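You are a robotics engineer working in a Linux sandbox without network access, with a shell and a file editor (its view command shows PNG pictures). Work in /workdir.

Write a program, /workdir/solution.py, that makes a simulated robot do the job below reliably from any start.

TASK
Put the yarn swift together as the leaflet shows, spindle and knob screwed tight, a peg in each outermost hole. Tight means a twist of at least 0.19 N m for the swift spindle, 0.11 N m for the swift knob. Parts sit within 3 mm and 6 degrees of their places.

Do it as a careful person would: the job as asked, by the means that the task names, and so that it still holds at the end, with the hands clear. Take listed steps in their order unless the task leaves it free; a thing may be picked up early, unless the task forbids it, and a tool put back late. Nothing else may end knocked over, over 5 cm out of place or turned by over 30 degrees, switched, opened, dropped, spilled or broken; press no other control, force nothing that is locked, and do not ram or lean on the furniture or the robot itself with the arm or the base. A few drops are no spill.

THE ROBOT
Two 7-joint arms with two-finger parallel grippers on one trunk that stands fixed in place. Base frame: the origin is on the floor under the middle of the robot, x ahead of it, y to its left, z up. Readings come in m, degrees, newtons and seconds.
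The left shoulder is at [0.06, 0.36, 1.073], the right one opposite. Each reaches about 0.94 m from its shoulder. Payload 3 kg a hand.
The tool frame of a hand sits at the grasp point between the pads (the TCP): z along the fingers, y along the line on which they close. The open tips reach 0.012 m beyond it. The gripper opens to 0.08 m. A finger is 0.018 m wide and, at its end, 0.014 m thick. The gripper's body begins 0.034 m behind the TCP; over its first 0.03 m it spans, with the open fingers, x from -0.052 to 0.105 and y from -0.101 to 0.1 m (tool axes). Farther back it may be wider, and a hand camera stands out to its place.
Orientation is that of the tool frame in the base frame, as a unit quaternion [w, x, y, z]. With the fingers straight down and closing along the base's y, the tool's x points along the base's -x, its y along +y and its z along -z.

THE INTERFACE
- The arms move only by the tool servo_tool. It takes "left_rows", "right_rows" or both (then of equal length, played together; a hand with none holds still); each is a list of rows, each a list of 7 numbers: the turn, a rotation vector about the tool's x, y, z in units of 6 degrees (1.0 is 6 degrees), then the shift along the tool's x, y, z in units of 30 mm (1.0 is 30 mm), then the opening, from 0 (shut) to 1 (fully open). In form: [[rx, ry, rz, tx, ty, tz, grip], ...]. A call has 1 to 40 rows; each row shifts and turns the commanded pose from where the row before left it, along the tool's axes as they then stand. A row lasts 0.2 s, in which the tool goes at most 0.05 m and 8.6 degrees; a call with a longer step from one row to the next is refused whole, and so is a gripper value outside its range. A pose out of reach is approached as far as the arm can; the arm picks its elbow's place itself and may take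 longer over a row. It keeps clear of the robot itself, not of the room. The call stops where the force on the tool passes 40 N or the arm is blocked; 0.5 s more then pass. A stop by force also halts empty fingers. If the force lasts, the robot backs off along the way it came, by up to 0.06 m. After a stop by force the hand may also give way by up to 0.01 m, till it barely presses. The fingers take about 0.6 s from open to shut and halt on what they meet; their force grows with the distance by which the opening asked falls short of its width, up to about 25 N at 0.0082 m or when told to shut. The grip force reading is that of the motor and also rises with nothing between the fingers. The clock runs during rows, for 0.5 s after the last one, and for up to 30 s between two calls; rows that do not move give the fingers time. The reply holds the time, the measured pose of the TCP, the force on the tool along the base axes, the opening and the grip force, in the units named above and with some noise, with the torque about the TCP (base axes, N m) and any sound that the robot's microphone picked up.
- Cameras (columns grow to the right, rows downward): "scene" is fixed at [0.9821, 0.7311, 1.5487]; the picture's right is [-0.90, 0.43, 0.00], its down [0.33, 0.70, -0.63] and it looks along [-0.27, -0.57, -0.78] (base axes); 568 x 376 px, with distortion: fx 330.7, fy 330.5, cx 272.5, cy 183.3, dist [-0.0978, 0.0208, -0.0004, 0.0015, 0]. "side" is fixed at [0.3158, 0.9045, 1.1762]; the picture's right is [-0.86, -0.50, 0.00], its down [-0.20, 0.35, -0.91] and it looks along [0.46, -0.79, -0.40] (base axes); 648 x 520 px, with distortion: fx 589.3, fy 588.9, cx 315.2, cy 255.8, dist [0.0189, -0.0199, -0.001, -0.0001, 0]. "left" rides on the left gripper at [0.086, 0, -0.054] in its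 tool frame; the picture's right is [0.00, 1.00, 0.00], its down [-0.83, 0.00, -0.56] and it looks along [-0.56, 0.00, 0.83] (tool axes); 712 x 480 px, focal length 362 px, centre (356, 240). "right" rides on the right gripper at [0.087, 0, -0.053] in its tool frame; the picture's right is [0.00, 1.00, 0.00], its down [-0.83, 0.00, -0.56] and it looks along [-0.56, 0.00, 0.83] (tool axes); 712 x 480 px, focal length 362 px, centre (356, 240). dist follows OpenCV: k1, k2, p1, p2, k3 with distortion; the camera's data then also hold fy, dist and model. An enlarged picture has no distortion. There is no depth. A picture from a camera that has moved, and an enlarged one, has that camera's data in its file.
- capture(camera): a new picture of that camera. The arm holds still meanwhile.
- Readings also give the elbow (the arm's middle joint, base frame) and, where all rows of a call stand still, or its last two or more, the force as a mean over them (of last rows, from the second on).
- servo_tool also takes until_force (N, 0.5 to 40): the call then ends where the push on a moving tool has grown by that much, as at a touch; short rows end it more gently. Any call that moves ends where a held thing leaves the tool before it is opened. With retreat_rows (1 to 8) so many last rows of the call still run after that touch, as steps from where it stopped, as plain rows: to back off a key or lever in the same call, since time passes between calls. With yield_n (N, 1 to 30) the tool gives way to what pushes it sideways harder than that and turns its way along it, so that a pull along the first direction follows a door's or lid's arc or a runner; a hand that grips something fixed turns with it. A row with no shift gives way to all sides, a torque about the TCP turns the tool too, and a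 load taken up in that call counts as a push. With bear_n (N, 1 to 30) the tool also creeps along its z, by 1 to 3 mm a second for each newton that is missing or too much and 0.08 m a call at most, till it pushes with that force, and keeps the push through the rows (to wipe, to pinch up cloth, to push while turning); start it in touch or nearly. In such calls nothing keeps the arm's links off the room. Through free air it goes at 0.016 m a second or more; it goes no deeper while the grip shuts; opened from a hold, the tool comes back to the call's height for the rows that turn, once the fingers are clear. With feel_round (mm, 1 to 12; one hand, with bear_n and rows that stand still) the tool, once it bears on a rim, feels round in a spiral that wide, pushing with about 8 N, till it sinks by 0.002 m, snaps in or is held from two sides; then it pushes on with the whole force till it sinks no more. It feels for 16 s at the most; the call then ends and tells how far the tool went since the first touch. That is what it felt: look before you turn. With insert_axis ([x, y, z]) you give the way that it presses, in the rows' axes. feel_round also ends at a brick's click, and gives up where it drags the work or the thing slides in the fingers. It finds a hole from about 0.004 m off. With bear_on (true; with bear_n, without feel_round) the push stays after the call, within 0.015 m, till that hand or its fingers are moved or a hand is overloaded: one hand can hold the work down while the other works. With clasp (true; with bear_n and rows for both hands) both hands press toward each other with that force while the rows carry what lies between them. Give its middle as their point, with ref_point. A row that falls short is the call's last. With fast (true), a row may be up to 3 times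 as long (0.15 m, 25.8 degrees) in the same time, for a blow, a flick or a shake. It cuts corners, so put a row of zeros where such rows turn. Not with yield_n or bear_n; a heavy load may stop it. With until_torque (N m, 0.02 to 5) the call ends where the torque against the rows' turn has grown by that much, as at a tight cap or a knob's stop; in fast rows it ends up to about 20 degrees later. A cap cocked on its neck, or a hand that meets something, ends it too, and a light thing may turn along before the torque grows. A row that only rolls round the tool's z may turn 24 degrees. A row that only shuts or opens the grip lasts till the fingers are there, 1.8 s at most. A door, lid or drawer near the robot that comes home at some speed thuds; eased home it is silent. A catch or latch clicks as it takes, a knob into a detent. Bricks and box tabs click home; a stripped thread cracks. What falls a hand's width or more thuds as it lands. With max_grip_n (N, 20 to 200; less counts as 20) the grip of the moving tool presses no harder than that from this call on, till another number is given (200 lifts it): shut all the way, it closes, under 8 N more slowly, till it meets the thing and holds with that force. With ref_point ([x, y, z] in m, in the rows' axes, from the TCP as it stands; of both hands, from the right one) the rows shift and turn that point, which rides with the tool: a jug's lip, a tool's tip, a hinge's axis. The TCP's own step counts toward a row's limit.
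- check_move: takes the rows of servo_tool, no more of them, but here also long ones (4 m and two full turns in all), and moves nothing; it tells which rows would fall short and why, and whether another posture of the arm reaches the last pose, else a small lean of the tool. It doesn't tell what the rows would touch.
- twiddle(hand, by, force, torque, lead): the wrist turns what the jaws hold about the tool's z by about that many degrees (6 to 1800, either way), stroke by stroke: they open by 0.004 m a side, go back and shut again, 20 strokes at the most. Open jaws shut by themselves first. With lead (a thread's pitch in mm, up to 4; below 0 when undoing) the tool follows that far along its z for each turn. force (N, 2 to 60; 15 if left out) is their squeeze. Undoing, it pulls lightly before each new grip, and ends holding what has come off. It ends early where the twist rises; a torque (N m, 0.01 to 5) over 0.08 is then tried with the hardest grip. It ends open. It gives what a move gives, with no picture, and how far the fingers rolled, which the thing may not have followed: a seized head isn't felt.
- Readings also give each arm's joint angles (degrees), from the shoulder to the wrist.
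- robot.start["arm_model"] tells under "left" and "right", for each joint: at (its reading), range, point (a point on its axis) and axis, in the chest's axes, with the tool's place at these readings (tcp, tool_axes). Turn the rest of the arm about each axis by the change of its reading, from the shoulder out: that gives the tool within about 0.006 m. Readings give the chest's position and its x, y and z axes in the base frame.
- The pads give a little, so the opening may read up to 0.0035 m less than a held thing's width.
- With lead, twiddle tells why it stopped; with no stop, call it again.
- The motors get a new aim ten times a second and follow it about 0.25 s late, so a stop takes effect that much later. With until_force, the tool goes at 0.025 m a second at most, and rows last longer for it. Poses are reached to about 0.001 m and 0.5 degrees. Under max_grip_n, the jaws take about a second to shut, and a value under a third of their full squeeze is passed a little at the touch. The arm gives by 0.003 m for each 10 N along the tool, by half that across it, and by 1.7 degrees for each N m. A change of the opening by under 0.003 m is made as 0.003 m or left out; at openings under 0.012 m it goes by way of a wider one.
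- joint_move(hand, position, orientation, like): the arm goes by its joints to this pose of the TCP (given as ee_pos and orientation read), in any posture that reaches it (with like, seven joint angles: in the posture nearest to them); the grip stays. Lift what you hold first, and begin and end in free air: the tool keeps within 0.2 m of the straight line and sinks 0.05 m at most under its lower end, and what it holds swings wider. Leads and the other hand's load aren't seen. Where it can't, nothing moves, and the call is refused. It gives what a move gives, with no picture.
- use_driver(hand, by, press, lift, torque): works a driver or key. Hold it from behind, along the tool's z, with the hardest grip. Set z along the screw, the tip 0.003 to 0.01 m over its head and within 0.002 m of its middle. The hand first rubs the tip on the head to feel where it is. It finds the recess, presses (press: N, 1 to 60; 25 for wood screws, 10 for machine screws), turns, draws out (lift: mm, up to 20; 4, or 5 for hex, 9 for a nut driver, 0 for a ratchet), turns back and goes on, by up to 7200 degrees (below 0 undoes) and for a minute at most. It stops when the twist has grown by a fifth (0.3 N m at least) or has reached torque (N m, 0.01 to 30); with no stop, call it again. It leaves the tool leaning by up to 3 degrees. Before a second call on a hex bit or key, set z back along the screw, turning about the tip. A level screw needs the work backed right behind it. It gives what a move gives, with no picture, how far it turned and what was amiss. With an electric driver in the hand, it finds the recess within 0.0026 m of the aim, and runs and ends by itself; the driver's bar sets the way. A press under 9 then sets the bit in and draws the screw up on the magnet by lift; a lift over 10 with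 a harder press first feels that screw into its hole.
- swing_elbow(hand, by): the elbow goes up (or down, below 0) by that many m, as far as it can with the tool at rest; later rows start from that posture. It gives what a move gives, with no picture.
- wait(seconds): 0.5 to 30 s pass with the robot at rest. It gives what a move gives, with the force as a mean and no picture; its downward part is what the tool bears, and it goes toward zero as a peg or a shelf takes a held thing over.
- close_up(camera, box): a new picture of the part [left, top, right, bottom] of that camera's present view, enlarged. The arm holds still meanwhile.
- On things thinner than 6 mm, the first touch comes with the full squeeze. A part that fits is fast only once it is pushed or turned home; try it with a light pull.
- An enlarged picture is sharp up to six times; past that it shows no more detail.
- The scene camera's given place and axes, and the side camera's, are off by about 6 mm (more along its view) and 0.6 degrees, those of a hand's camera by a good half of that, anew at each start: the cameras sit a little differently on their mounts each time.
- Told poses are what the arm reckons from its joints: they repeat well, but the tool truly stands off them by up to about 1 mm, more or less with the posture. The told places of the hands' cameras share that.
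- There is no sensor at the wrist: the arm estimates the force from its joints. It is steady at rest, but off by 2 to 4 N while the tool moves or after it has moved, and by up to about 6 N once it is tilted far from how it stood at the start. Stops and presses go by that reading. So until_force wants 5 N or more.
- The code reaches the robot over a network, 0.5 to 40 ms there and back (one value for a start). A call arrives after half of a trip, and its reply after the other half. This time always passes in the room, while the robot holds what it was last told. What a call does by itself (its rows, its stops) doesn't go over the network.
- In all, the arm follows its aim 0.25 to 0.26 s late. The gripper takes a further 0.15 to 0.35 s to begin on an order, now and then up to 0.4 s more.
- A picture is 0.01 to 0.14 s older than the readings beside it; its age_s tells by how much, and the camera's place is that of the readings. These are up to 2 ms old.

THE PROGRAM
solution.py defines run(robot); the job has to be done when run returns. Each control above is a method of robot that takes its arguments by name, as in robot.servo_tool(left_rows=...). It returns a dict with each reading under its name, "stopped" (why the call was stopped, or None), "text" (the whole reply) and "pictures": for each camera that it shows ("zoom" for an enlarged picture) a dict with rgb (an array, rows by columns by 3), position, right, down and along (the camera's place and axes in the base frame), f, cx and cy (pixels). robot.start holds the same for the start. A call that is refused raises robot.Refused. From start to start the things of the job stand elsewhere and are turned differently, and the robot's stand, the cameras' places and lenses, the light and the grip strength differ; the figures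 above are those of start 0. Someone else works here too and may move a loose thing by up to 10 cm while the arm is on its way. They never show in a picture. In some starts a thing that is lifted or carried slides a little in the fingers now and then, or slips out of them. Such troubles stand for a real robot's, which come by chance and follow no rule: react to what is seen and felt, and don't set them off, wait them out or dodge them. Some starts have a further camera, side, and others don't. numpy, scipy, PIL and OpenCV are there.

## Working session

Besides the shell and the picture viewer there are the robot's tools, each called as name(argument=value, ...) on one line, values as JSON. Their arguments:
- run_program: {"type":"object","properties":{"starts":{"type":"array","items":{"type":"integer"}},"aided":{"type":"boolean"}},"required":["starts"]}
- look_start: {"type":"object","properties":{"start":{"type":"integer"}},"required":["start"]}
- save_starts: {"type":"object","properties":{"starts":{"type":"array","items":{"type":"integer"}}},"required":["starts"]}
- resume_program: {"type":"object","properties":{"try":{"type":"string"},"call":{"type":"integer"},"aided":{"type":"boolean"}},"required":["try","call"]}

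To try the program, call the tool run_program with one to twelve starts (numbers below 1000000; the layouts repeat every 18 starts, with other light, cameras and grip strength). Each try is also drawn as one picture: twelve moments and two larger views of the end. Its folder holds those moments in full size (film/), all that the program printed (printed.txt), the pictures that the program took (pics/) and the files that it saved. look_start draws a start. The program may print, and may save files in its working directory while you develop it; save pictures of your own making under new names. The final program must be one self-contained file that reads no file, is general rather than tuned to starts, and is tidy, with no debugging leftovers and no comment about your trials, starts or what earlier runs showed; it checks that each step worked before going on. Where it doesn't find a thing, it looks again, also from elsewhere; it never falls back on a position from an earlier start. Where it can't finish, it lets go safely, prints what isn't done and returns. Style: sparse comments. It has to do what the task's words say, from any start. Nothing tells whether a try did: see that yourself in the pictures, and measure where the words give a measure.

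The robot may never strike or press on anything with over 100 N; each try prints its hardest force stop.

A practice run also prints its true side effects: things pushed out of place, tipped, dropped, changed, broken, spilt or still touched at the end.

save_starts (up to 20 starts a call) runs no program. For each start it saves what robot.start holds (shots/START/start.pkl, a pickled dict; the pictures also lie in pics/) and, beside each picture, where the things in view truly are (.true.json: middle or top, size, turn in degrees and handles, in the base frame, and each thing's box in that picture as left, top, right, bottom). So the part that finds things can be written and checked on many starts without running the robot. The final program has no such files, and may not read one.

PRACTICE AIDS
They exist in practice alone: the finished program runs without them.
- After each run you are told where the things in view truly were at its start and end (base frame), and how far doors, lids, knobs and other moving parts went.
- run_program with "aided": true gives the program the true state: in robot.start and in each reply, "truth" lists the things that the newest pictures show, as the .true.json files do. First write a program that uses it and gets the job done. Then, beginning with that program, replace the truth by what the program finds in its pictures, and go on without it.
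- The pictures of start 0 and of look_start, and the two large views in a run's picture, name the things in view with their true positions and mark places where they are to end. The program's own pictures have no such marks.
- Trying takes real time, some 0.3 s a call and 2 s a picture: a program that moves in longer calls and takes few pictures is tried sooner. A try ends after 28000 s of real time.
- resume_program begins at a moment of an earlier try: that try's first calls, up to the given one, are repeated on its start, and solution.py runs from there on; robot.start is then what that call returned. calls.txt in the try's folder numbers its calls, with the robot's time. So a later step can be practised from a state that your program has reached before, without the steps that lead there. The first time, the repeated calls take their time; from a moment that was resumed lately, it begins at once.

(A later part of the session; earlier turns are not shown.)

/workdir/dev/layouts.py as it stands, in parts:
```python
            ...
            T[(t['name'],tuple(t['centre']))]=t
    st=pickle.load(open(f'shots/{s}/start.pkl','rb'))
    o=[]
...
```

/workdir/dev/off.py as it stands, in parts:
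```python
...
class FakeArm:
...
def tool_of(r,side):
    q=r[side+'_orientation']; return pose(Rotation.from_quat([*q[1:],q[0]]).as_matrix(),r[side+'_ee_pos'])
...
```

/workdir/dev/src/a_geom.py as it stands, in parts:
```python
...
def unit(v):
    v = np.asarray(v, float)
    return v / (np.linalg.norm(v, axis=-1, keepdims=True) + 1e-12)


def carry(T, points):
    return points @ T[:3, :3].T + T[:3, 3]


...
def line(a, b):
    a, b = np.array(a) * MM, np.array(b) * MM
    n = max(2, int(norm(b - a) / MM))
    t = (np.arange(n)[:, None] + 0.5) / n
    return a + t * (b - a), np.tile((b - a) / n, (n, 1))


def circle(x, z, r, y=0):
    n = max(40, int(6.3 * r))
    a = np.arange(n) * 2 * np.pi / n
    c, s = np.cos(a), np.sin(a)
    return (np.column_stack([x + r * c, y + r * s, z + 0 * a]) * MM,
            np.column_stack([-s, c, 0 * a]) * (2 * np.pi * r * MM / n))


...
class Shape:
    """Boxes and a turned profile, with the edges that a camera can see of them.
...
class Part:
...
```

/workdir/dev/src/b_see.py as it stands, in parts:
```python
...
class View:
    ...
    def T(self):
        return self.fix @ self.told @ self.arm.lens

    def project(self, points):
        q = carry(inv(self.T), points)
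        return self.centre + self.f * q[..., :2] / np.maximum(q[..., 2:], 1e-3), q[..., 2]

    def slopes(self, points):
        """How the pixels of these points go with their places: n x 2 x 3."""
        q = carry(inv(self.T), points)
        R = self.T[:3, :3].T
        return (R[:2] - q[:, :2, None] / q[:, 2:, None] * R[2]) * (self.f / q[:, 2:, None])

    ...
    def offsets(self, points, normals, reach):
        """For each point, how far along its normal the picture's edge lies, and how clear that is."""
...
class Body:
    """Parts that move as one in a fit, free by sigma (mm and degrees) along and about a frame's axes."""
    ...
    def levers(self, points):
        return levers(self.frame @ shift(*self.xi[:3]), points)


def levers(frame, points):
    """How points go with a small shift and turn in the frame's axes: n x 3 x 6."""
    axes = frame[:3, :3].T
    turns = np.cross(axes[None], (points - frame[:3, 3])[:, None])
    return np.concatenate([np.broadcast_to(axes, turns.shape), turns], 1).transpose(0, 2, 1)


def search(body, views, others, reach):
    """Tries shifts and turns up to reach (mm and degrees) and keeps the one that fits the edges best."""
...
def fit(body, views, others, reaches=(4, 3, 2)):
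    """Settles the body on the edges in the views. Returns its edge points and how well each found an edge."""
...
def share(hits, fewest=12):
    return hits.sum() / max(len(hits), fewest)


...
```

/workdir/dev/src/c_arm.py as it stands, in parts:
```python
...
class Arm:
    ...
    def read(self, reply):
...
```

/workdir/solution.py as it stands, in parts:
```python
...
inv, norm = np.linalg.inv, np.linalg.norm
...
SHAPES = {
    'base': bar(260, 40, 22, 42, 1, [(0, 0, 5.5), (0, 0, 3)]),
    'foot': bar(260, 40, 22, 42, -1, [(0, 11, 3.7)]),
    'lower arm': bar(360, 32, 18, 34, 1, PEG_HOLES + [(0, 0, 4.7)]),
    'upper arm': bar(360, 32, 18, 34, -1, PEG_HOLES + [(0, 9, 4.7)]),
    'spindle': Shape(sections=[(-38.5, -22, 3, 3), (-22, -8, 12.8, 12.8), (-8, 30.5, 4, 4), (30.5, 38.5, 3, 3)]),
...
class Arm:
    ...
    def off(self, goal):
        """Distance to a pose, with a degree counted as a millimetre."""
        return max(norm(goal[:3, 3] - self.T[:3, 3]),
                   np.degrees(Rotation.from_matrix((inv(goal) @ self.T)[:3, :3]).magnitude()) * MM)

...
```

```bash
cd /workdir; cat dev/src/c_arm.py dev/logged.py dev/off.py dev/t6.py dev/t7.py; cat dev/exp2.py
```

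```text
# ---------------------------------------------------------------- the arms

class Arm:
    def __init__(self, robot, side):
        self.robot, self.side, self.load, self.held = robot, side, None, None
        self.lens, self.origin, self.white = np.eye(4), np.eye(4), np.ones(3)
        start, model = robot.start, robot.start['arm_model'][side]
        chest = pose(np.array(start['chest axes']).T, start['chest position'])
        self.at, self.limits = np.radians(model['at']), np.radians(model['range'])
        self.pivots, self.axes = carry(chest, np.array(model['point'])), unit(np.array(model['axis']) @ chest[:3, :3].T)
        self.tcp = chest @ pose(np.array(model['tool_axes']).T, model['tcp'])
        self.sign = 1 if side == 'left' else -1
        self.rest = flat(0.47, self.sign * 0.44, TOP + 0.3) @ DOWN
        self.read(start)
        self.mount = inv(self.T) @ View(start['pictures'][side], self).told
        self.grip = min(1.0, self.opening / 0.08)

    def read(self, reply):
        w, x, y, z = reply[self.side + '_orientation']
        self.T = self.origin @ pose(Rotation.from_quat([x, y, z, w]).as_matrix(), reply[self.side + '_ee_pos'])
        self.opening = reply[self.side + '_grip_width']
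        self.force = np.array(reply[self.side + '_wrist_force'])
        if self.load:
            self.load.T = self.T @ self.held
        return reply

    def angles(self, T):
        """Roll about the vertical, within the wrist's travel, and the lean of the fingers (degrees)."""
        tilt = swing(-Z, T[:3, 2])
        out = T[:3, 3] - 0.2 * T[:3, 2] - self.pivots[0]
        middle = np.degrees(self.sign * self.limits[6].mean() + np.arctan2(out[1], out[0]))
        roll = middle + wrap(heading(inv(tilt) @ T @ DOWN) - middle)
        return np.r_[roll, Rotation.from_matrix(tilt[:3, :3]).as_rotvec(degrees=True)[:2]]

    def strain(self, poses):
        """How hard each tool pose is on the arm: 0 when easy, infinite when out of reach."""
        poses = np.asarray(poses).reshape(-1, 4, 4)
        n, strain = len(poses), np.full(len(poses), np.inf)
        out = poses[:, :3, 3] - 0.21 * poses[:, :3, 2] - self.pivots[0]
        near = norm(out, axis=1) < 0.81
        if not near.any():
            return strain
        poses, out, n = poses[near], out[near], near.sum()
        azimuth = np.arctan2(out[:, 1], out[:, 0])
        x = poses[:, :3, 0] - (poses[:, 2, 0] / (poses[:, 2, 2] - 1.001))[:, None] * (poses[:, :3, 2] - Z)
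        middle = self.limits[6].mean()
        easy = np.tile(np.radians([0.0, 30, 0, 100, 0, 50, 0]), (n, 1))
        easy[:, 0] = -self.sign * azimuth
        easy[:, 6] = middle + wrap(self.sign * (np.arctan2(-x[:, 1], -x[:, 0]) - azimuth) - middle, 2 * np.pi)
        lo, hi = self.limits[:, 0] + np.radians([5, 5, 5, 24, 5, 7, 5]), self.limits[:, 1] - np.radians(5)
        q = np.clip(easy, lo, hi)
        skews = np.cross(np.eye(3), self.axes[:, None])
        for i in range(22):
            R, t, J = np.tile(np.eye(3), (n, 1, 1)), np.zeros((n, 3)), np.zeros((n, 6, 7))
            for j, (K, pivot, axis) in enumerate(zip(skews, self.pivots, self.axes)):
                J[:, :3, j], J[:, 3:, j] = R @ pivot + t, R @ axis
                a = (q[:, j] - self.at[j])[:, None, None]
                R = R @ (np.eye(3) + np.sin(a) * K + (1 - np.cos(a)) * (K @ K))
                t = J[:, :3, j] - R @ pivot
            p = R @ self.tcp[:3, 3] + t
            J[:, :3] = np.cross(J[:, 3:], p[:, :, None] - J[:, :3], axis=1)
            J[:, 3:] *= 0.25
            miss = Rotation.from_matrix(poses[:, :3, :3] @ (R @ self.tcp[:3, :3]).transpose(0, 2, 1)).as_rotvec()
            miss = np.hstack([poses[:, :3, 3] - p, 0.25 * miss])
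            pull = 0.2 * (easy - q) * [1, 1, 1, 0, 1, 1, 0] * (i < 14)
            free = miss[..., None] - J @ pull[..., None]
            step = (J.transpose(0, 2, 1) @ np.linalg.solve(J @ J.transpose(0, 2, 1) + 3e-4 * np.eye(6), free))[..., 0]
            q = np.clip(q + np.clip(step + pull, -0.4, 0.4), lo, hi)
        slack = np.degrees(np.minimum(q - lo, hi - q))
        cost = (np.maximum(0, 1 - slack / [20, 20, 20, 30, 20, 20, 15]) ** 2).sum(1) * 3
        strain[near] = np.where(norm(miss, axis=1) < MM, cost, np.inf)
        return strain

    def path(self, a, b, stride=0.04, degrees=8.0):
        """Poses from a to b on a straight line, rolling the way that the wrist can."""
        first, last = self.angles(a), self.angles(b)
        if Rotation.from_matrix((inv(a) @ b)[:3, :3]).magnitude() < 0.4:
            last[0] = first[0] + wrap(last[0] - first[0])
        change = last - first
        n = int(max(1, np.ceil(norm(b[:3, 3] - a[:3, 3]) / stride), np.ceil((abs(change[0]) + norm(change[1:])) / degrees)))
        poses = []
        for t in np.arange(1, n + 1) / n:
            roll, *tilt = first + t * change
            place = a[:3, 3] + t * (b[:3, 3] - a[:3, 3])
            poses.append(twist(np.r_[place, np.radians(tilt), 0]) @ turn(Z, roll) @ DOWN)
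        return poses

    def row(self, step=np.eye(4)):
        rotation = Rotation.from_matrix(step[:3, :3]).as_rotvec(degrees=True)
        return [float(v) for v in (*rotation / 6, *step[:3, 3] / 0.03, self.grip)]

    def play(self, rows, **options):
        """Plays the rows and returns why they stopped, if they did."""
        for i in range(0, len(rows), 40):
            stopped = self.read(self.robot.servo_tool(**{self.side + '_rows': rows[i:i + 40]}, **options))['stopped']
            if stopped:
                return stopped
        return None

    def follow(self, poses, rest=0, **options):
        steps = [inv(a) @ b for a, b in zip([self.T] + poses, poses)]
        return self.play([self.row(step) for step in steps] + [self.row()] * rest, **options)

    def go(self, goal, stride=0.04, degrees=8.0, rest=0, **options):
        return self.follow(self.path(self.T, goal, stride, degrees), rest, **options)

    def off(self, goal):
        """Distance to a pose, with a degree counted as a millimetre."""
        return max(norm(goal[:3, 3] - self.T[:3, 3]),
                   np.degrees(Rotation.from_matrix((inv(goal) @ self.T)[:3, :3]).magnitude()) * MM)

    def settle(self, goal, within=0.3 * MM, tries=4):
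        for _ in range(tries):
            if self.off(goal) < within or self.go(goal, 0.02, rest=1):
                break

    def jaws(self, opening):
        self.grip = float(np.clip(opening / 0.08, 0, 1))
        self.play([self.row()] * 2)

    def look(self):
        self.play([self.row()])
        return View(self.robot.capture(camera=self.side)['pictures'][self.side], self)

    def magnify(self, view, points):
        """An enlarged picture of the part of the view that holds these points."""
        pixels = view.project(points)[0]
        lo, hi = np.clip(pixels.min(0) - 14, 0, view.size), np.clip(pixels.max(0) + 14, 0, view.size)
        half = view.size * np.clip(((hi - lo) / view.size).max(), 0.2, 1) / 2
        middle = np.clip((lo + hi) / 2, half, view.size - half)
        box = [int(v) for v in (*middle - half, *middle + half)]
        return View(self.robot.close_up(camera=self.side, box=box)['pictures']['zoom'], self)

import time as _time, pickle as _pickle
class Logged:
    def __init__(s, robot):
        s.r, s.start, s.Refused, s.n, s.t, s.truth = robot, robot.start, robot.Refused, 0, 0, robot.start.get('truth') or []
        s.f = open('trace.txt', 'w')
    def __getattr__(s, name):
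        def call(**kw):
            r = getattr(s.r, name)(**kw); s.n += 1
            if r.get('truth'): s.truth = r['truth']
            o = f'{s.n} {name}'
            for side in ('left', 'right'):
                if side + '_rows' in kw or kw.get('hand') == side:
                    if side + '_ee_pos' in r:
                        o += f" {side[0].upper()}{len(kw.get(side + '_rows', []))} p{np.round(np.array(r[side + '_ee_pos']) * 1000, 1).tolist()} F{r[side + '_wrist_force']} M{r[side + '_moment']} w{r[side + '_grip_width'] * 1000:.1f}/{r[side + '_finger_force']} q{[round(v) for v in r[side + '_joint angles']]} t{r['t']}"
                        s.t = r['t']
            o += ' ' + ' '.join(f'{k}={v}' for k, v in kw.items() if not k.endswith('_rows'))
            tail = [l for l in r['text'].split('\n') if not l.startswith(('t:', 'left_', 'right_', 'chest')) and 'stops so far' not in l and 'joints allow' not in l]
            if name not in ('capture', 'close_up'): o += ' | ' + ' | '.join(tail)
            s.f.write(o + '\n'); s.f.flush()
            return r
        return call
import glob,json,pickle,sys,os
for f in sorted(glob.glob('/workdir/dev/src/[a-y]_*.py')): exec(compile(open(f).read(),f,'exec'))
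np.set_printoptions(precision=3,suppress=True,linewidth=170)
NAMES={'cross foot':'foot','swift spindle':'spindle','spacer ring':'ring','lower arm':'lower arm','upper arm':'upper arm','swift knob':'knob','swift base':'base','yarn peg':'peg','swift board':'board'}
class FakeArm:
    def __init__(s,side): s.side=side; s.lens=np.eye(4); s.origin=np.eye(4); s.white=np.ones(3); s.T=np.eye(4); s.opening=0.08
def mount(pic,tool): return inv(tool)@pose(np.column_stack([pic[k] for k in('right','down','along')]),pic['position'])
def tool_of(r,side):
    q=r[side+'_orientation']; return pose(Rotation.from_quat([*q[1:],q[0]]).as_matrix(),r[side+'_ee_pos'])
_s=pickle.load(open('/workdir/shots/0/start.pkl','rb'))
MOUNT={k:mount(_s['pictures'][k],tool_of(_s,k)) for k in('left','right')}
def load_view(path,arm,opening=0.08):
    pic=json.load(open(path[:-4]+'.json')); pic['rgb']=cv2.imread(path)[...,::-1]
    arm.T=pose(np.column_stack([pic[k] for k in('right','down','along')]),pic['position'])@inv(MOUNT[arm.side]); arm.opening=opening
    return View(pic,arm)
def true_parts(s):
    T={}
    for f in glob.glob(f'/workdir/shots/{s%18}/pics/*.true.json'):
        for t in json.load(open(f))['things']:
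            if t['name'] in NAMES: T[(t['name'],tuple(t['centre']))]=t
    out=[]
    for (n,c),t in sorted(T.items()):
        k=NAMES[n]
        if k=='board': continue
        if k=='base': out+=[Part('board',flat(c[0],c[1],TOP)),Part('rack',flat(c[0],c[1]-0.33,TOP))]
        out.append(Part(k,flat(*c,t['yaw']))); out[-1].true=t
    return out
def draw(view,parts,others=(),scale=1,colour=(0,255,0)):
    im=np.ascontiguousarray(np.clip(view.rgb[...,::-1],0,255).astype(np.uint8)); im=cv2.resize(im,None,fx=scale,fy=scale,interpolation=cv2.INTER_CUBIC)
    for p in parts:
        if p.T is None: continue
        P,n=view.edges([p],list(parts)+list(others))
        if not len(P): continue
        gap,st=view.offsets(P,n,2)
        for (u,v),g,s_ in zip((view.project(P)[0]+0.5)*scale-0.5,gap,st):
            cv2.circle(im,(int(u*16),int(v*16)),12,colour if abs(g)<1.3 and s_>0.4 else (255,0,255),-1,cv2.LINE_AA,4)
    return im
exec(open('/workdir/dev/off.py').read())
import time
for s in map(int,sys.argv[1:]):
    t0=time.time()
    true=true_parts(s); tb=[p for p in true if p.kind=='board'][0]
    V=[load_view(f'shots/{s}/pics/000_{side}.png',FakeArm(side)) for side in('left','right')]
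    board=Part('board',find_board(V)); o=f'{s} board {(board.p-tb.p)[:2]*1000} {heading(board.T):.0f}'
    rack=Part('rack',board.T@shift(y=-0.33))
    for v in V:
        o+=' %.2f'%anchor(v,[board,rack],[])
        P=carry(board.T,np.random.uniform(-1,1,(900,3))*[0.19,0.36,0]); P=P[v.open_to(P,[])]
        v.arm.white=np.median(v.sample(v.rgb,v.project(P)[0][None])[0],0)
    found=[rack]; W=tb.T@inv(board.T)
    for k in BARS+('peg',)*4+('knob','spindle','ring'):
        socks=[rack.T@shift(x,0,0.045 if k=='peg' else 0.0383) for x in np.arange(-0.12,0.13,0.06)] if k in('peg','spindle') else []
        socks=[T for T in socks if all(norm(T[:3,3]-p.p)>0.02 for p in found)]
        sc,T=find_bar(k,V,found,board.p) if k in BARS else find_small(k,V,found,board,socks)
        if T is None: o+=f' | {k} NONE'; continue
        p=Part(k,T); found.append(p)
        tp=min([q for q in true if q.kind==k],key=lambda q:norm(q.p-carry(W,p.p)))
        e=norm(tp.p-carry(W,p.p))*1000; dl=lean(T)-tp.true['tilt']
        o+=f' | {k[:5]} {sc:.2f} {e:.0f}'+(f' L{dl:.0f}' if abs(dl)>3 else '')+('!!!' if e>5 else '')
    print(o,'%.0fs'%(time.time()-t0),flush=True)
    cv2.imwrite(f'view/d{s}.png',np.hstack([draw(v,found+[board],scale=1.3) for v in V]))
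exec(open('/workdir/dev/off.py').read())
rows=[]
for s in map(int,sys.argv[1:]):
    true=true_parts(s); tb=[p for p in true if p.kind=='board'][0]
    V=[load_view(f'shots/{s}/pics/000_{side}.png',FakeArm(side)) for side in('left','right')]
    board=Part('board',find_board(V)); rack=Part('rack',board.T@shift(y=-0.33))
    v=V[0]; anchor(v,[board,rack],[]); print(v.fix[:3,3],Rotation.from_matrix(v.fix[:3,:3]).as_rotvec(degrees=True))
    P=carry(board.T,np.random.uniform(-1,1,(900,3))*[0.19,0.36,0]); P=P[v.open_to(P,[])]
    v.arm.white=np.median(v.sample(v.rgb,v.project(P)[0][None])[0],0)
    m=np.dstack([v.tint('walnut'),v.tint('beech'),v.tint('brass')])*255
    rows.append(np.hstack([draw(v,[board,rack]),m.astype(np.uint8)]))
cv2.imwrite('view/s.png',np.vstack(rows))

def run(robot):
    import time,pickle
    robot=Logged(robot)
    L,R=Arm(robot,'left'),Arm(robot,'right')
    log=[]
    def keep(v,tag):
        log.append((tag,v.arm.side,v.tool,v.opening,v.pic))
    old=View.__init__
    def init(s,pic,arm): old(s,pic,arm); s.pic=pic
    View.__init__=init
    def shot(a,T,tag,*boxes):
        st=a.strain([T])[0]; a.go(T); v=a.look(); keep(v,tag)
        print(tag,'strain %.1f off %.1f'%(st,a.off(T)*1000))
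        for P,h in boxes: keep(a.magnify(v,np.array(P)+np.array(list(itertools.product((-1,1),repeat=3)))*h),tag+'z')
    def aim(a,P,dist,roll,tilt=0,az=0):
        Rm=turn(Z,az)@turn(Y,-tilt)@turn(Z,roll-az)@DOWN
        C=Rm@a.mount
        return shift(*(np.array(P)-dist*C[:3,2]-C[:3,3]))@Rm
    def clear(a): a.go(shift(*a.T[:2,3],1.0)@pose(a.T[:3,:3]))
    R.go(R.rest); L.go(L.rest)
    shot(R,aim(R,(0.72,-0.05,0.74),0.3,90,0,20),'a')
    shot(R,aim(R,(0.72,-0.05,0.74),0.32,170,30,20),'b')
    R.go(R.rest)
    sp=(0.635,-0.162,0.767)
    shot(R,aim(R,(0.66,-0.162,0.775),0.2,70,38,70),'spindle',(sp,(0.013,0.013,0.04)),((0.695,-0.162,0.80),(0.01,0.01,0.02)))
    clear(R)
    kn=(0.635,-0.002,0.74)
    shot(R,aim(R,kn,0.2,10,35,10),'knob',(kn,0.015))
    shot(R,flat(0.68,-0.002,0.85)@DOWN,'knobtop',(kn,0.015))
    clear(R); R.go(R.rest)
    rg=(0.685,0.124,0.739); bs=(0.755,0.168,0.74)
    shot(L,aim(L,rg,0.2,-10,35,-10),'ring',(rg,0.018),(bs,0.022))
    shot(L,flat(0.76,0.15,0.84)@DOWN,'ringtop',(rg,0.018),(bs,0.022))
    shot(L,flat(0.76,0.418,0.83)@DOWN,'lower',((0.755,0.418,0.745),0.018))
    shot(L,flat(0.65,0.418,0.83)@DOWN,'lowerend',((0.595,0.418,0.745),0.018))
    clear(L)
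    shot(L,flat(0.70,-0.07,0.87)@turn(Z,-30)@DOWN,'foot',((0.704,-0.086,0.745),0.022))
    clear(L)
    pickle.dump(log,open('log.pkl','wb'))
```

View /workdir/start0/pics/000_scene.png

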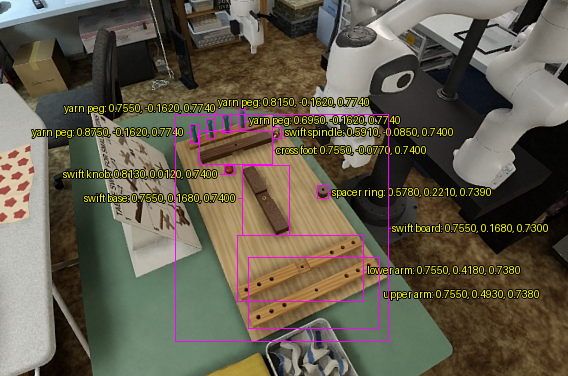

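```bash
cd /workdir; ls shots | tr '\n' ' '; ls shots/0 shots/0/pics; cat shots/0/pics/000_left.true.json | head -c 1800; echo; cat dev/sheet.py dev/short.sh; ls runs/021_start2 runs/021_start2/pics | head -50
```

```text
0 1 10 11 12 13 14 15 16 17 2 3 4 5 6 7 8 9 shots/0:
pics
start.pkl

shots/0/pics:
000_left.json
000_left.png
000_left.true.json
000_right.json
000_right.png
000_right.true.json
000_scene.json
000_scene.png
000_scene.true.json
000_side.json
000_side.png
000_side.true.json
{"time_s": 0.0, "things": [{"name": "cross foot", "centre": [0.755, -0.077, 0.74], "size": [0.26, 0.04, 0.022], "yaw": 0.0, "tilt": 0, "foot_top_z": [0.729, 0.751], "box": [0, 182, 89, 342]}, {"name": "spacer ring", "centre": [0.578, 0.221, 0.739], "size": [0.036, 0.036, 0.02], "yaw": 174.0, "tilt": 0, "foot_top_z": [0.729, 0.749], "box": [248, 38, 300, 93]}, {"name": "lower arm", "centre": [0.755, 0.418, 0.738], "size": [0.36, 0.032, 0.018], "yaw": 0.0, "tilt": 0, "foot_top_z": [0.729, 0.747], "box": [444, 58, 554, 364]}, {"name": "upper arm", "centre": [0.755, 0.493, 0.738], "size": [0.36, 0.032, 0.018], "yaw": 0.0, "tilt": 0, "foot_top_z": [0.729, 0.747], "box": [499, 58, 653, 364]}, {"name": "yarn peg", "centre": [0.695, -0.162, 0.774], "size": [0.02, 0.02, 0.09], "yaw": -90.0, "tilt": 0, "foot_top_z": [0.729, 0.819]}, {"name": "yarn peg", "centre": [0.755, -0.162, 0.774], "size": [0.02, 0.02, 0.09], "yaw": -90.0, "tilt": 0, "foot_top_z": [0.729, 0.819]}, {"name": "yarn peg", "centre": [0.815, -0.162, 0.774], "size": [0.02, 0.02, 0.09], "yaw": -90.0, "tilt": 0, "foot_top_z": [0.729, 0.819]}, {"name": "yarn peg", "centre": [0.875, -0.162, 0.774], "size": [0.02, 0.02, 0.09], "yaw": -90.0, "tilt": 0, "foot_top_z": [0.729, 0.819]}, {"name": "swift spindle", "centre": [0.591, -0.085, 0.74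], "size": [0.026, 0.026, 0.077], "yaw": -132.0, "tilt": 102, "foot_top_z": [0.719, 0.761]}, {"name": "swift knob", "centre": [0.813, 0.012, 0.74], "size": [0.03, 0.03, 0.022], "yaw": -22.0, "tilt": 0, "foot_top_z": [0.729, 0.751], "box": [101, 279, 135, 306]}, {"name": "swift base", "centre": [0.755, 0.168, 0.74], "size": [0.26, 0.04, 0.022], "yaw": -90.0, "tilt": 0, "foot_top_z": [0.729, 0.751], "box": [110, 229, 370, 272]}, {"name": "swift board", "centre": [0.755, 0.168, 0.73], "size
import sys,cv2,glob,numpy as np,os
def sheet(fs,out,cols=3,w=560):
    h=int(w*480/712)
    ims=[]
    for f in fs:
        im=cv2.resize(cv2.imread(f),(w,h),interpolation=cv2.INTER_AREA)
        cv2.putText(im,os.path.basename(f)[:-4],(4,16),0,0.55,(0,255,255),1,cv2.LINE_AA); ims.append(im)
    while len(ims)%cols: ims.append(ims[0]*0)
    cv2.imwrite(out,np.vstack([np.hstack(ims[i:i+cols]) for i in range(0,len(ims),cols)]))
if __name__=='__main__':
    out,cols,w=sys.argv[1],int(sys.argv[2]),int(sys.argv[3])
    sheet(sys.argv[4:],out,cols,w)
#!/bin/bash
ls -d /workdir/runs/* | tail -1
runs/021_start2:
calls.txt
film
film.png
log.pkl
pics
printed.txt
solution.py

runs/021_start2/pics:
000_left.json
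000_left.png
000_right.json
000_right.png
000_scene.json
000_scene.png
000_side.json
000_side.png
003_left.json
003_left.png
006_left.json
006_left.png
008_left.json
008_left.png
011_left.json
011_left.png
013_left.json
013_left.png
016_left.json
016_left.png
018_left.json
018_left.png
020_left.json
020_left.png
023_left.json
023_left.png
028_right.json
028_right.png
030_right.json
030_right.png
033_right.json
033_right.png
035_right.json
035_right.png
038_right.json
038_right.png
041_right.json
041_right.png
043_right.json
043_right.png
```

```bash
cd /workdir; cat > dev/t8.py <<'E'
exec(open('/workdir/dev/off.py').read())
log=pickle.load(open('runs/022_start16/log.pkl','rb'))
for i,l in enumerate(log): print(i,l[0],l[1],l[3],l[4]['f'],l[4]['rgb'].shape)
ims=[]
for i in (0,7):
    im=log[i][4]['rgb'][...,::-1]
    ims.append(cv2.resize(im[330:480,100:612],None,fx=2.8,fy=2.8,interpolation=cv2.INTER_CUBIC))
cv2.imwrite('view/s.png',np.vstack(ims))
E
python3 dev/t8.py
```

```text
0 a right 0.08 362.3 (480, 712, 3)
1 b right 0.08 362.3 (480, 712, 3)
2 spindle right 0.08 362.3 (480, 712, 3)
3 spindlez right 0.08 924.7 (480, 712, 3)
4 spindlez right 0.08 1632.8 (480, 712, 3)
5 knob right 0.08 362.3 (480, 712, 3)
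6 knobz right 0.08 1722.0 (480, 712, 3)
7 knobtop right 0.08 362.3 (480, 712, 3)
8 knobtopz right 0.08 1486.5 (480, 712, 3)
9 ring left 0.08 362.3 (480, 712, 3)
10 ringz left 0.08 1499.3 (480, 712, 3)
11 ringz left 0.08 1610.3 (480, 712, 3)
12 ringtop left 0.08 362.3 (480, 712, 3)
13 ringtopz left 0.08 1592.5 (480, 712, 3)
14 ringtopz left 0.08 1136.5 (480, 712, 3)
15 lower left 0.08 362.3 (480, 712, 3)
16 lowerz left 0.08 1240.3 (480, 712, 3)
17 lowerend left 0.08 362.3 (480, 712, 3)
18 lowerendz left 0.08 1126.5 (480, 712, 3)
19 foot left 0.08 362.3 (480, 712, 3)
20 footz left 0.08 1074.9 (480, 712, 3)
```

View /workdir/view/s.png

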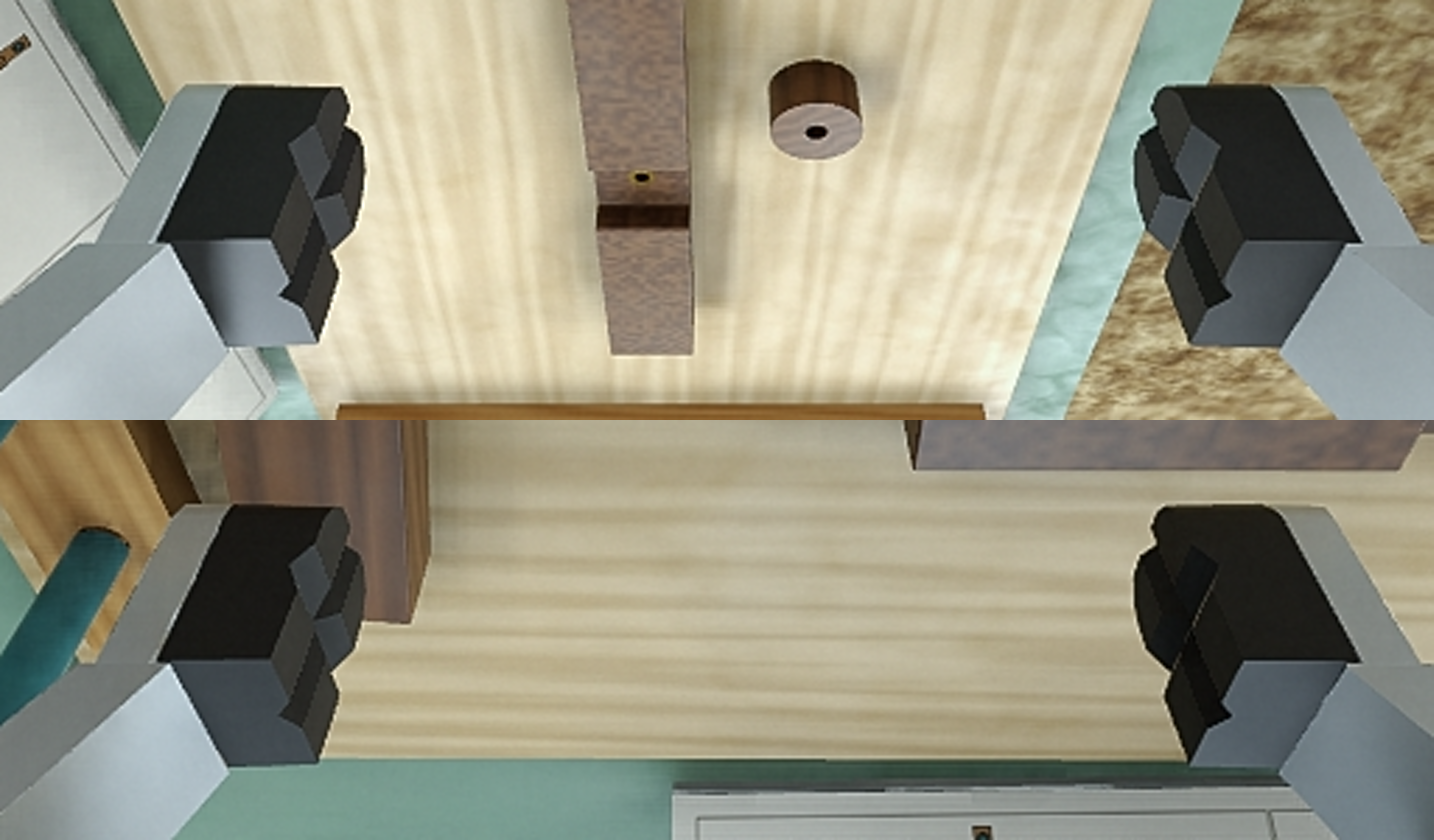

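```bash
cd /workdir; cat > dev/t8.py <<'E'
exec(open('/workdir/dev/off.py').read())
log=pickle.load(open('runs/022_start16/log.pkl','rb'))
l=log[7]; a=FakeArm(l[1]); a.T=l[2]; v=View(l[4],a)
def pads(w,h=9,zt=12,zb=-5.5,t=8.5,o=14):
    E=[]
    for s in(-1,1):
        E+=[line((h,s*(w+2),zt),(h,s*(w+12),zt)),line((h,s*w,zb),(h,s*(w+t),zb)),line((-h,s*w,zb),(-h,s*(w+t),zb)),
            line((-h,s*w,zb),(-h,s*w,zt)),line((h,s*w,zb),(h,s*w,zt)),line((h,s*(w+t),zb),(h,s*(w+t),zt)),line((h,s*(w+o),zb),(h,s*(w+o),zt)),line((h,s*w,zb),(-h,s*w,zb)),line((h,s*w,zt),(-h,s*w,zt))]
    return Shape(edges=E) if 0 else np.vstack([e[0] for e in E])
P=carry(v.tool,pads(40))
im=np.ascontiguousarray(l[4]['rgb'][...,::-1]); k=7
ims=[]
big=cv2.resize(im,None,fx=k,fy=k,interpolation=cv2.INTER_CUBIC)
for u,w in (v.project(P)[0]+0.5)*k-0.5: cv2.circle(big,(int(u),int(w)),2,(0,255,0),-1)
cv2.imwrite('view/s.png',np.hstack([big[345*k:470*k,130*k:245*k],big[345*k:470*k,490*k:605*k]]))
E
python3 dev/t8.py
```

```text
(no output)
```

View /workdir/view/s.png

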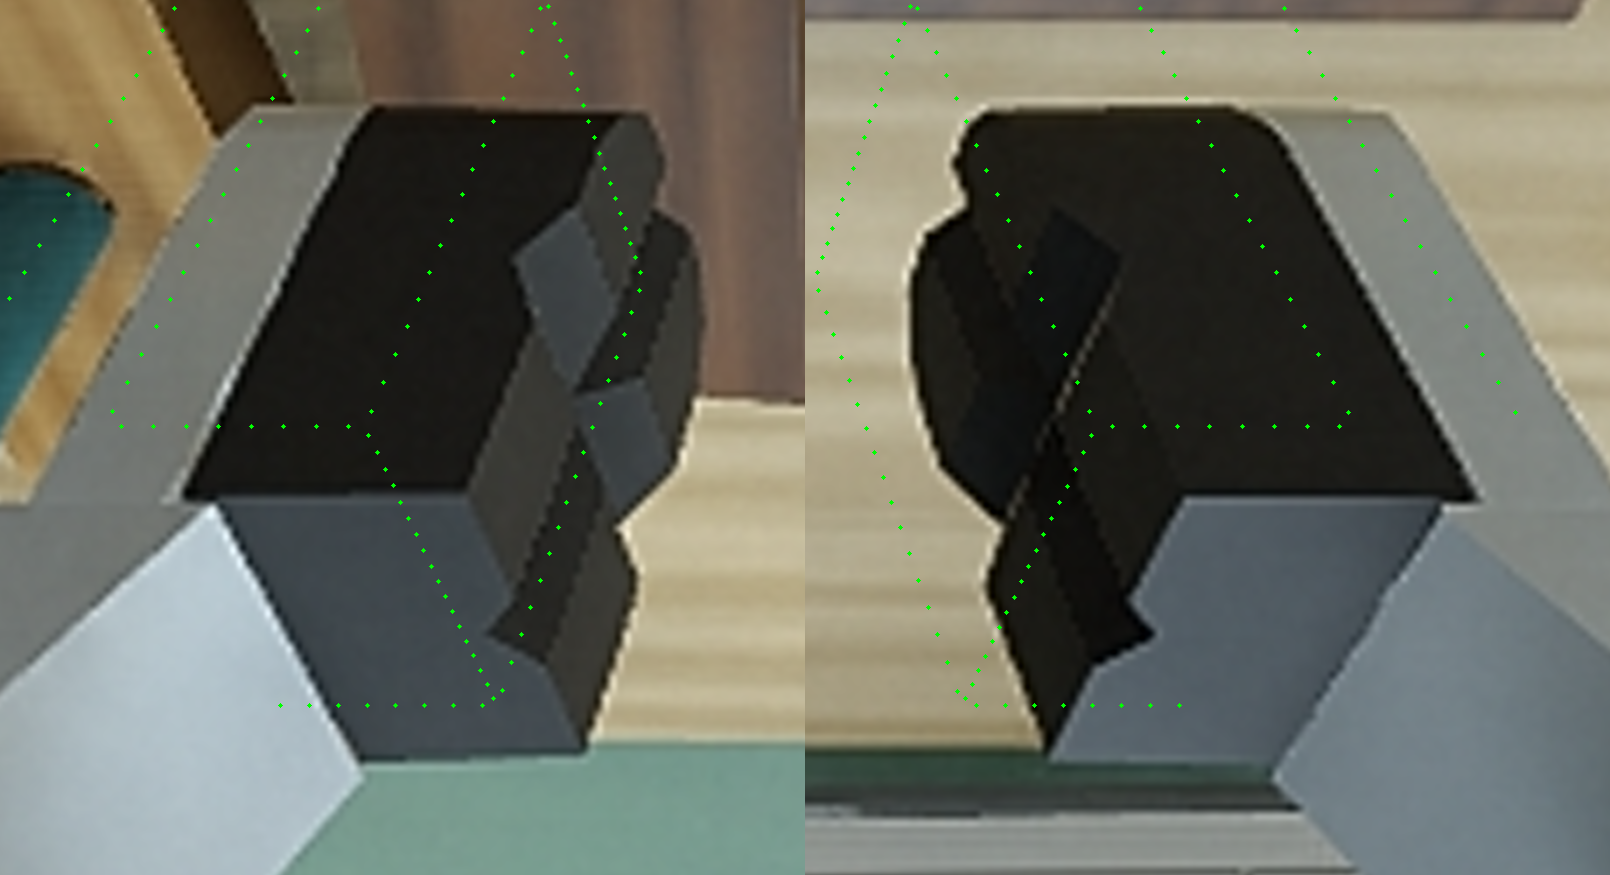

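```bash
cd /workdir; cat > dev/t8.py <<'E'
exec(open('/workdir/dev/off.py').read())
def edges(g,w):
    h,zb,dz,dy,t,dt,zt,o,do=g
    E=[]
    for s in(-1,1):
        E+=[line((8,s*(w+2),zt),(8,s*(w+12),zt)),line((h,s*(w+1),zb),(h,s*(w+8),zb+dz)),line((-h,s*(w+1),zb),(-h,s*(w+6),zb+dz*5/7)),
            line((-h,s*(w+dy),-5),(-h,s*(w+dy),0)),line((h,s*(w+t),-5),(h,s*(w+t+dt),7)),line((h,s*(w+o),-5),(h,s*(w+o+do),7))]
    return np.vstack([e[0] for e in E]),np.vstack([e[1] for e in E]),np.concatenate([[i%6]*len(e[0]) for i,e in enumerate(E)])
V=[]
for s in range(18):
    st=pickle.load(open(f'shots/{s}/start.pkl','rb'))
    for side in('left','right'):
        a=FakeArm(side); a.T=tool_of(st,side); a.opening=st[side+'_grip_width']; V.append(View(st['pictures'][side],a))
g=np.array([9,-5.5,0,0,8.5,0,10.5,14,0.])
def geo(v,g):
    P,S,k=edges(g,40); P=carry(v.tool,P); S=S@v.tool[:3,:3].T
    n=unit(v.project(P+S)[0]-v.project(P)[0])[:,::-1]*[1,-1]
    return P,n,k
class Pads:
    profile=[]; boxes=[]
    def edges(s,eye): P,S,k=edges(g,40); return P,S
    def hides(s,p,e,k): return np.zeros(len(p),bool)
SHAPES['pads']=Pads()
old=View.open_to
View.open_to=lambda s,p,a,b=(): np.ones(len(p),bool)
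def cal(v,first):
    p=Part('pads',v.tool.copy()); b=Body([p],(5,5,5,0.3,0.02,0.02),v.tool@v.arm.m)
    b=Body([p],(5,5,5,0.3,0.3,0.3),v.tool)
    if first: search(b,[v],[],(9,9,9,0,0,0))
    pts,hits=fit(b,[v],[],(4,3,2,2))
    v.arm.lens=inv(v.told)@v.tool@inv(p.T)@v.T
    return share(hits)
for v in V: v.arm.m=np.eye(4)
for it in range(6):
    sh=[cal(v,it==0) for v in V]
    A=[];B=[];W=[];K=[]
    for v in V:
        P,n,k=geo(v,g); off,cl=v.offsets(P,n,4 if it<2 else 2)
        J=np.column_stack([((v.project(geo(v,g+0.01*e)[0])[0]-v.project(P)[0])*n).sum(1)/0.01 if len(geo(v,g+0.01*e)[0])==len(P) else 0*off for e in np.eye(9)])
        L=(n[:,None]@v.slopes(P)@levers(v.tool,P))[:,0][:,:3]
        w=cl/(1+off**2)**2
        Q=np.linalg.lstsq(L*w[:,None]**.5,J*w[:,None]**.5,rcond=None)[0]; J=J-L@Q
        A.append(J);B.append(off);W.append(w);K.append(k)
    A,B,W,K=map(np.concatenate,(A,B,W,K))
    g=g+np.linalg.solve((A.T*W)@A+np.diag([3,1e5,3,1e5,3,3,3,3,3]),A.T@(W*B))
    print(g,np.round(np.percentile(sh,[0,25,50]),2),[round(float(np.median(abs(B[K==i]))),2) for i in range(6)])
E=[]
for v,s in zip(V,sh):
    d=inv(v.tool)@v.T@inv(inv(v.tool)@v.told)
    E.append(np.r_[v.arm.lens[:3,3]*1000,d[:3,3]*1000,Rotation.from_matrix(v.arm.lens[:3,:3]).as_rotvec(degrees=True),s])
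E=np.array(E); print(E.round(2)); print(E.mean(0),E.std(0))
E
python3 dev/t8.py
```

```text
[ 8.904 -5.5    0.    -0.     8.972 -0.055 10.353 14.159 -0.065] [0.57 0.65 0.67] [0.5, 0.3, 1.13, 0.21, 1.84, 0.15]
[ 8.852 -5.5    0.    -0.     9.198 -0.055 10.251 14.223 -0.074] [0.74 0.91 0.94] [0.41, 0.17, 0.54, 0.16, 0.43, 0.23]
[ 8.832 -5.5    0.    -0.     9.259 -0.063 10.197 14.24  -0.085] [0.85 0.94 0.96] [0.31, 0.12, 0.31, 0.15, 0.14, 0.22]
[ 8.825 -5.5    0.     0.     9.274 -0.064 10.176 14.247 -0.091] [0.85 0.94 0.96] [0.27, 0.11, 0.25, 0.17, 0.13, 0.22]
[ 8.822 -5.5    0.     0.     9.278 -0.064 10.168 14.249 -0.093] [0.85 0.94 0.96] [0.25, 0.1, 0.23, 0.17, 0.13, 0.21]
[ 8.822 -5.5    0.     0.     9.278 -0.064 10.164 14.249 -0.093] [0.86 0.94 0.96] [0.26, 0.1, 0.22, 0.17, 0.13, 0.2]
[[-1.28 -1.64  4.46 -1.18 -1.34  4.56 -0.03  0.06  0.22  0.98]
 [ 1.81  0.78 -0.67 -0.3   2.03 -1.03 -0.03  0.11 -0.06  0.93]
 [-6.54 -2.44  1.78  0.9  -6.6   2.67 -0.12 -0.1  -0.14  0.92]
 [ 0.08  3.03  2.46 -3.9   0.18  0.3  -0.02  0.04 -0.04  0.98]
 [-0.84  0.01 -4.13  2.43 -0.96 -3.24  0.12 -0.1  -0.07  0.96]
 [ 0.03 -0.34 -2.32  1.61  0.3  -1.69  0.02  0.26  0.2   0.95]
 [ 2.6  -0.28  2.22 -1.14  2.43  1.79 -0.13 -0.04  0.15  0.99]
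 [-0.39 -2.85  5.51 -0.74 -0.2   6.16  0.    0.3   0.42  0.95]
 [-0.93 -1.1  -7.44  5.04 -0.96 -5.62 -0.06 -0.15 -0.29  0.96]
 [ 1.09 -0.84  3.05 -1.03  1.31  2.97 -0.01  0.18  0.09  0.95]
 [ 2.45  0.57  3.31 -2.3   2.26  2.47  0.03 -0.11  0.01  0.95]
 [-1.54 -0.46 -2.49  1.83 -1.39 -1.72  0.06  0.23  0.3   0.88]
 [ 2.32 -1.41 -4.19  3.52  2.24 -2.67  0.   -0.08 -0.06  0.97]
 [ 1.21 -2.35 -0.33  2.16  1.42  1.09  0.03  0.14  0.01  0.9 ]
 [ 2.36 -2.36  4.59 -0.6   2.17  5.16  0.03 -0.1   0.03  0.86]
 [-2.43 -0.11 -2.32  1.48 -2.3  -1.73  0.09  0.11  0.06  0.97]
 [ 0.98 -0.69 -4.23  2.93  0.75 -3.13 -0.02 -0.12  0.04  0.96]
 [ 2.34  0.67  1.17 -1.1   2.42  0.77  0.12  0.23  0.4   0.96]
 [-2.92 -3.62  5.07  0.3  -3.11  6.52  0.19 -0.08  0.08  0.96]
 [-0.1   4.02 -3.93 -0.98 -0.01 -5.31  0.14  0.09  0.06  0.97]
 [ 5.73  6.   -4.27 -2.57  5.65 -6.92 -0.01 -0.1  -0.12  0.98]
 [-0.28 -2.92 -3.6   4.44 -0.23 -1.32  0.   -0.04 -0.15  0.94]
 [-0.64  3.85 -5.51 -0.11 -0.89 -6.77 -0.03 -0.18 -0.08  0.99]
 [ 1.97  0.32 -0.01 -0.27  2.13 -0.21 -0.01  0.1  -0.    0.96]
 [ 2.84  4.39 -3.16 -1.77  2.66 -4.95  0.08  0.01  0.27  0.98]
 [ 1.24 -2.46 -1.98  3.06  1.39 -0.4  -0.09  0.   -0.2   0.93]
 [-1.2  -0.89  6.68 -3.06 -1.09  5.95 -0.04  0.05 -0.05  0.96]
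 [ 1.62  1.47 -0.15 -1.1   1.88 -0.9   0.03  0.02 -0.32  0.96]
 [-0.17 -0.96 -6.64  4.66 -0.34 -4.74  0.14 -0.04  0.16  0.93]
 [-2.01  2.03 -3.15  0.19 -1.88 -3.59  0.11  0.21  0.29  0.99]
 [-0.12  1.62 -8.05  3.15 -0.02 -7.63 -0.04 -0.17 -0.54  0.97]
 [-2.43 -2.4   5.   -0.82 -2.35  5.5   0.   -0.04 -0.19  0.92]
 [-0.45 -1.79  8.6  -3.38 -0.48  8.07 -0.03  0.15  0.36  0.94]
 [-3.28 -2.17  0.16  1.62 -3.18  1.22 -0.09  0.03 -0.07  0.97]
 [-0.05  1.82 -2.52 -0.11 -0.19 -3.14 -0.02  0.07  0.36  0.98]
 [-0.5   1.9   5.38 -4.59 -0.22  3.4   0.02  0.2   0.07  0.97]]
[ 0.071 -0.044 -0.324  0.229  0.097 -0.225  0.012  0.031  0.032  0.953] [2.179 2.288 4.227 2.407 2.17  4.145 0.073 0.131 0.211 0.03 ]
```

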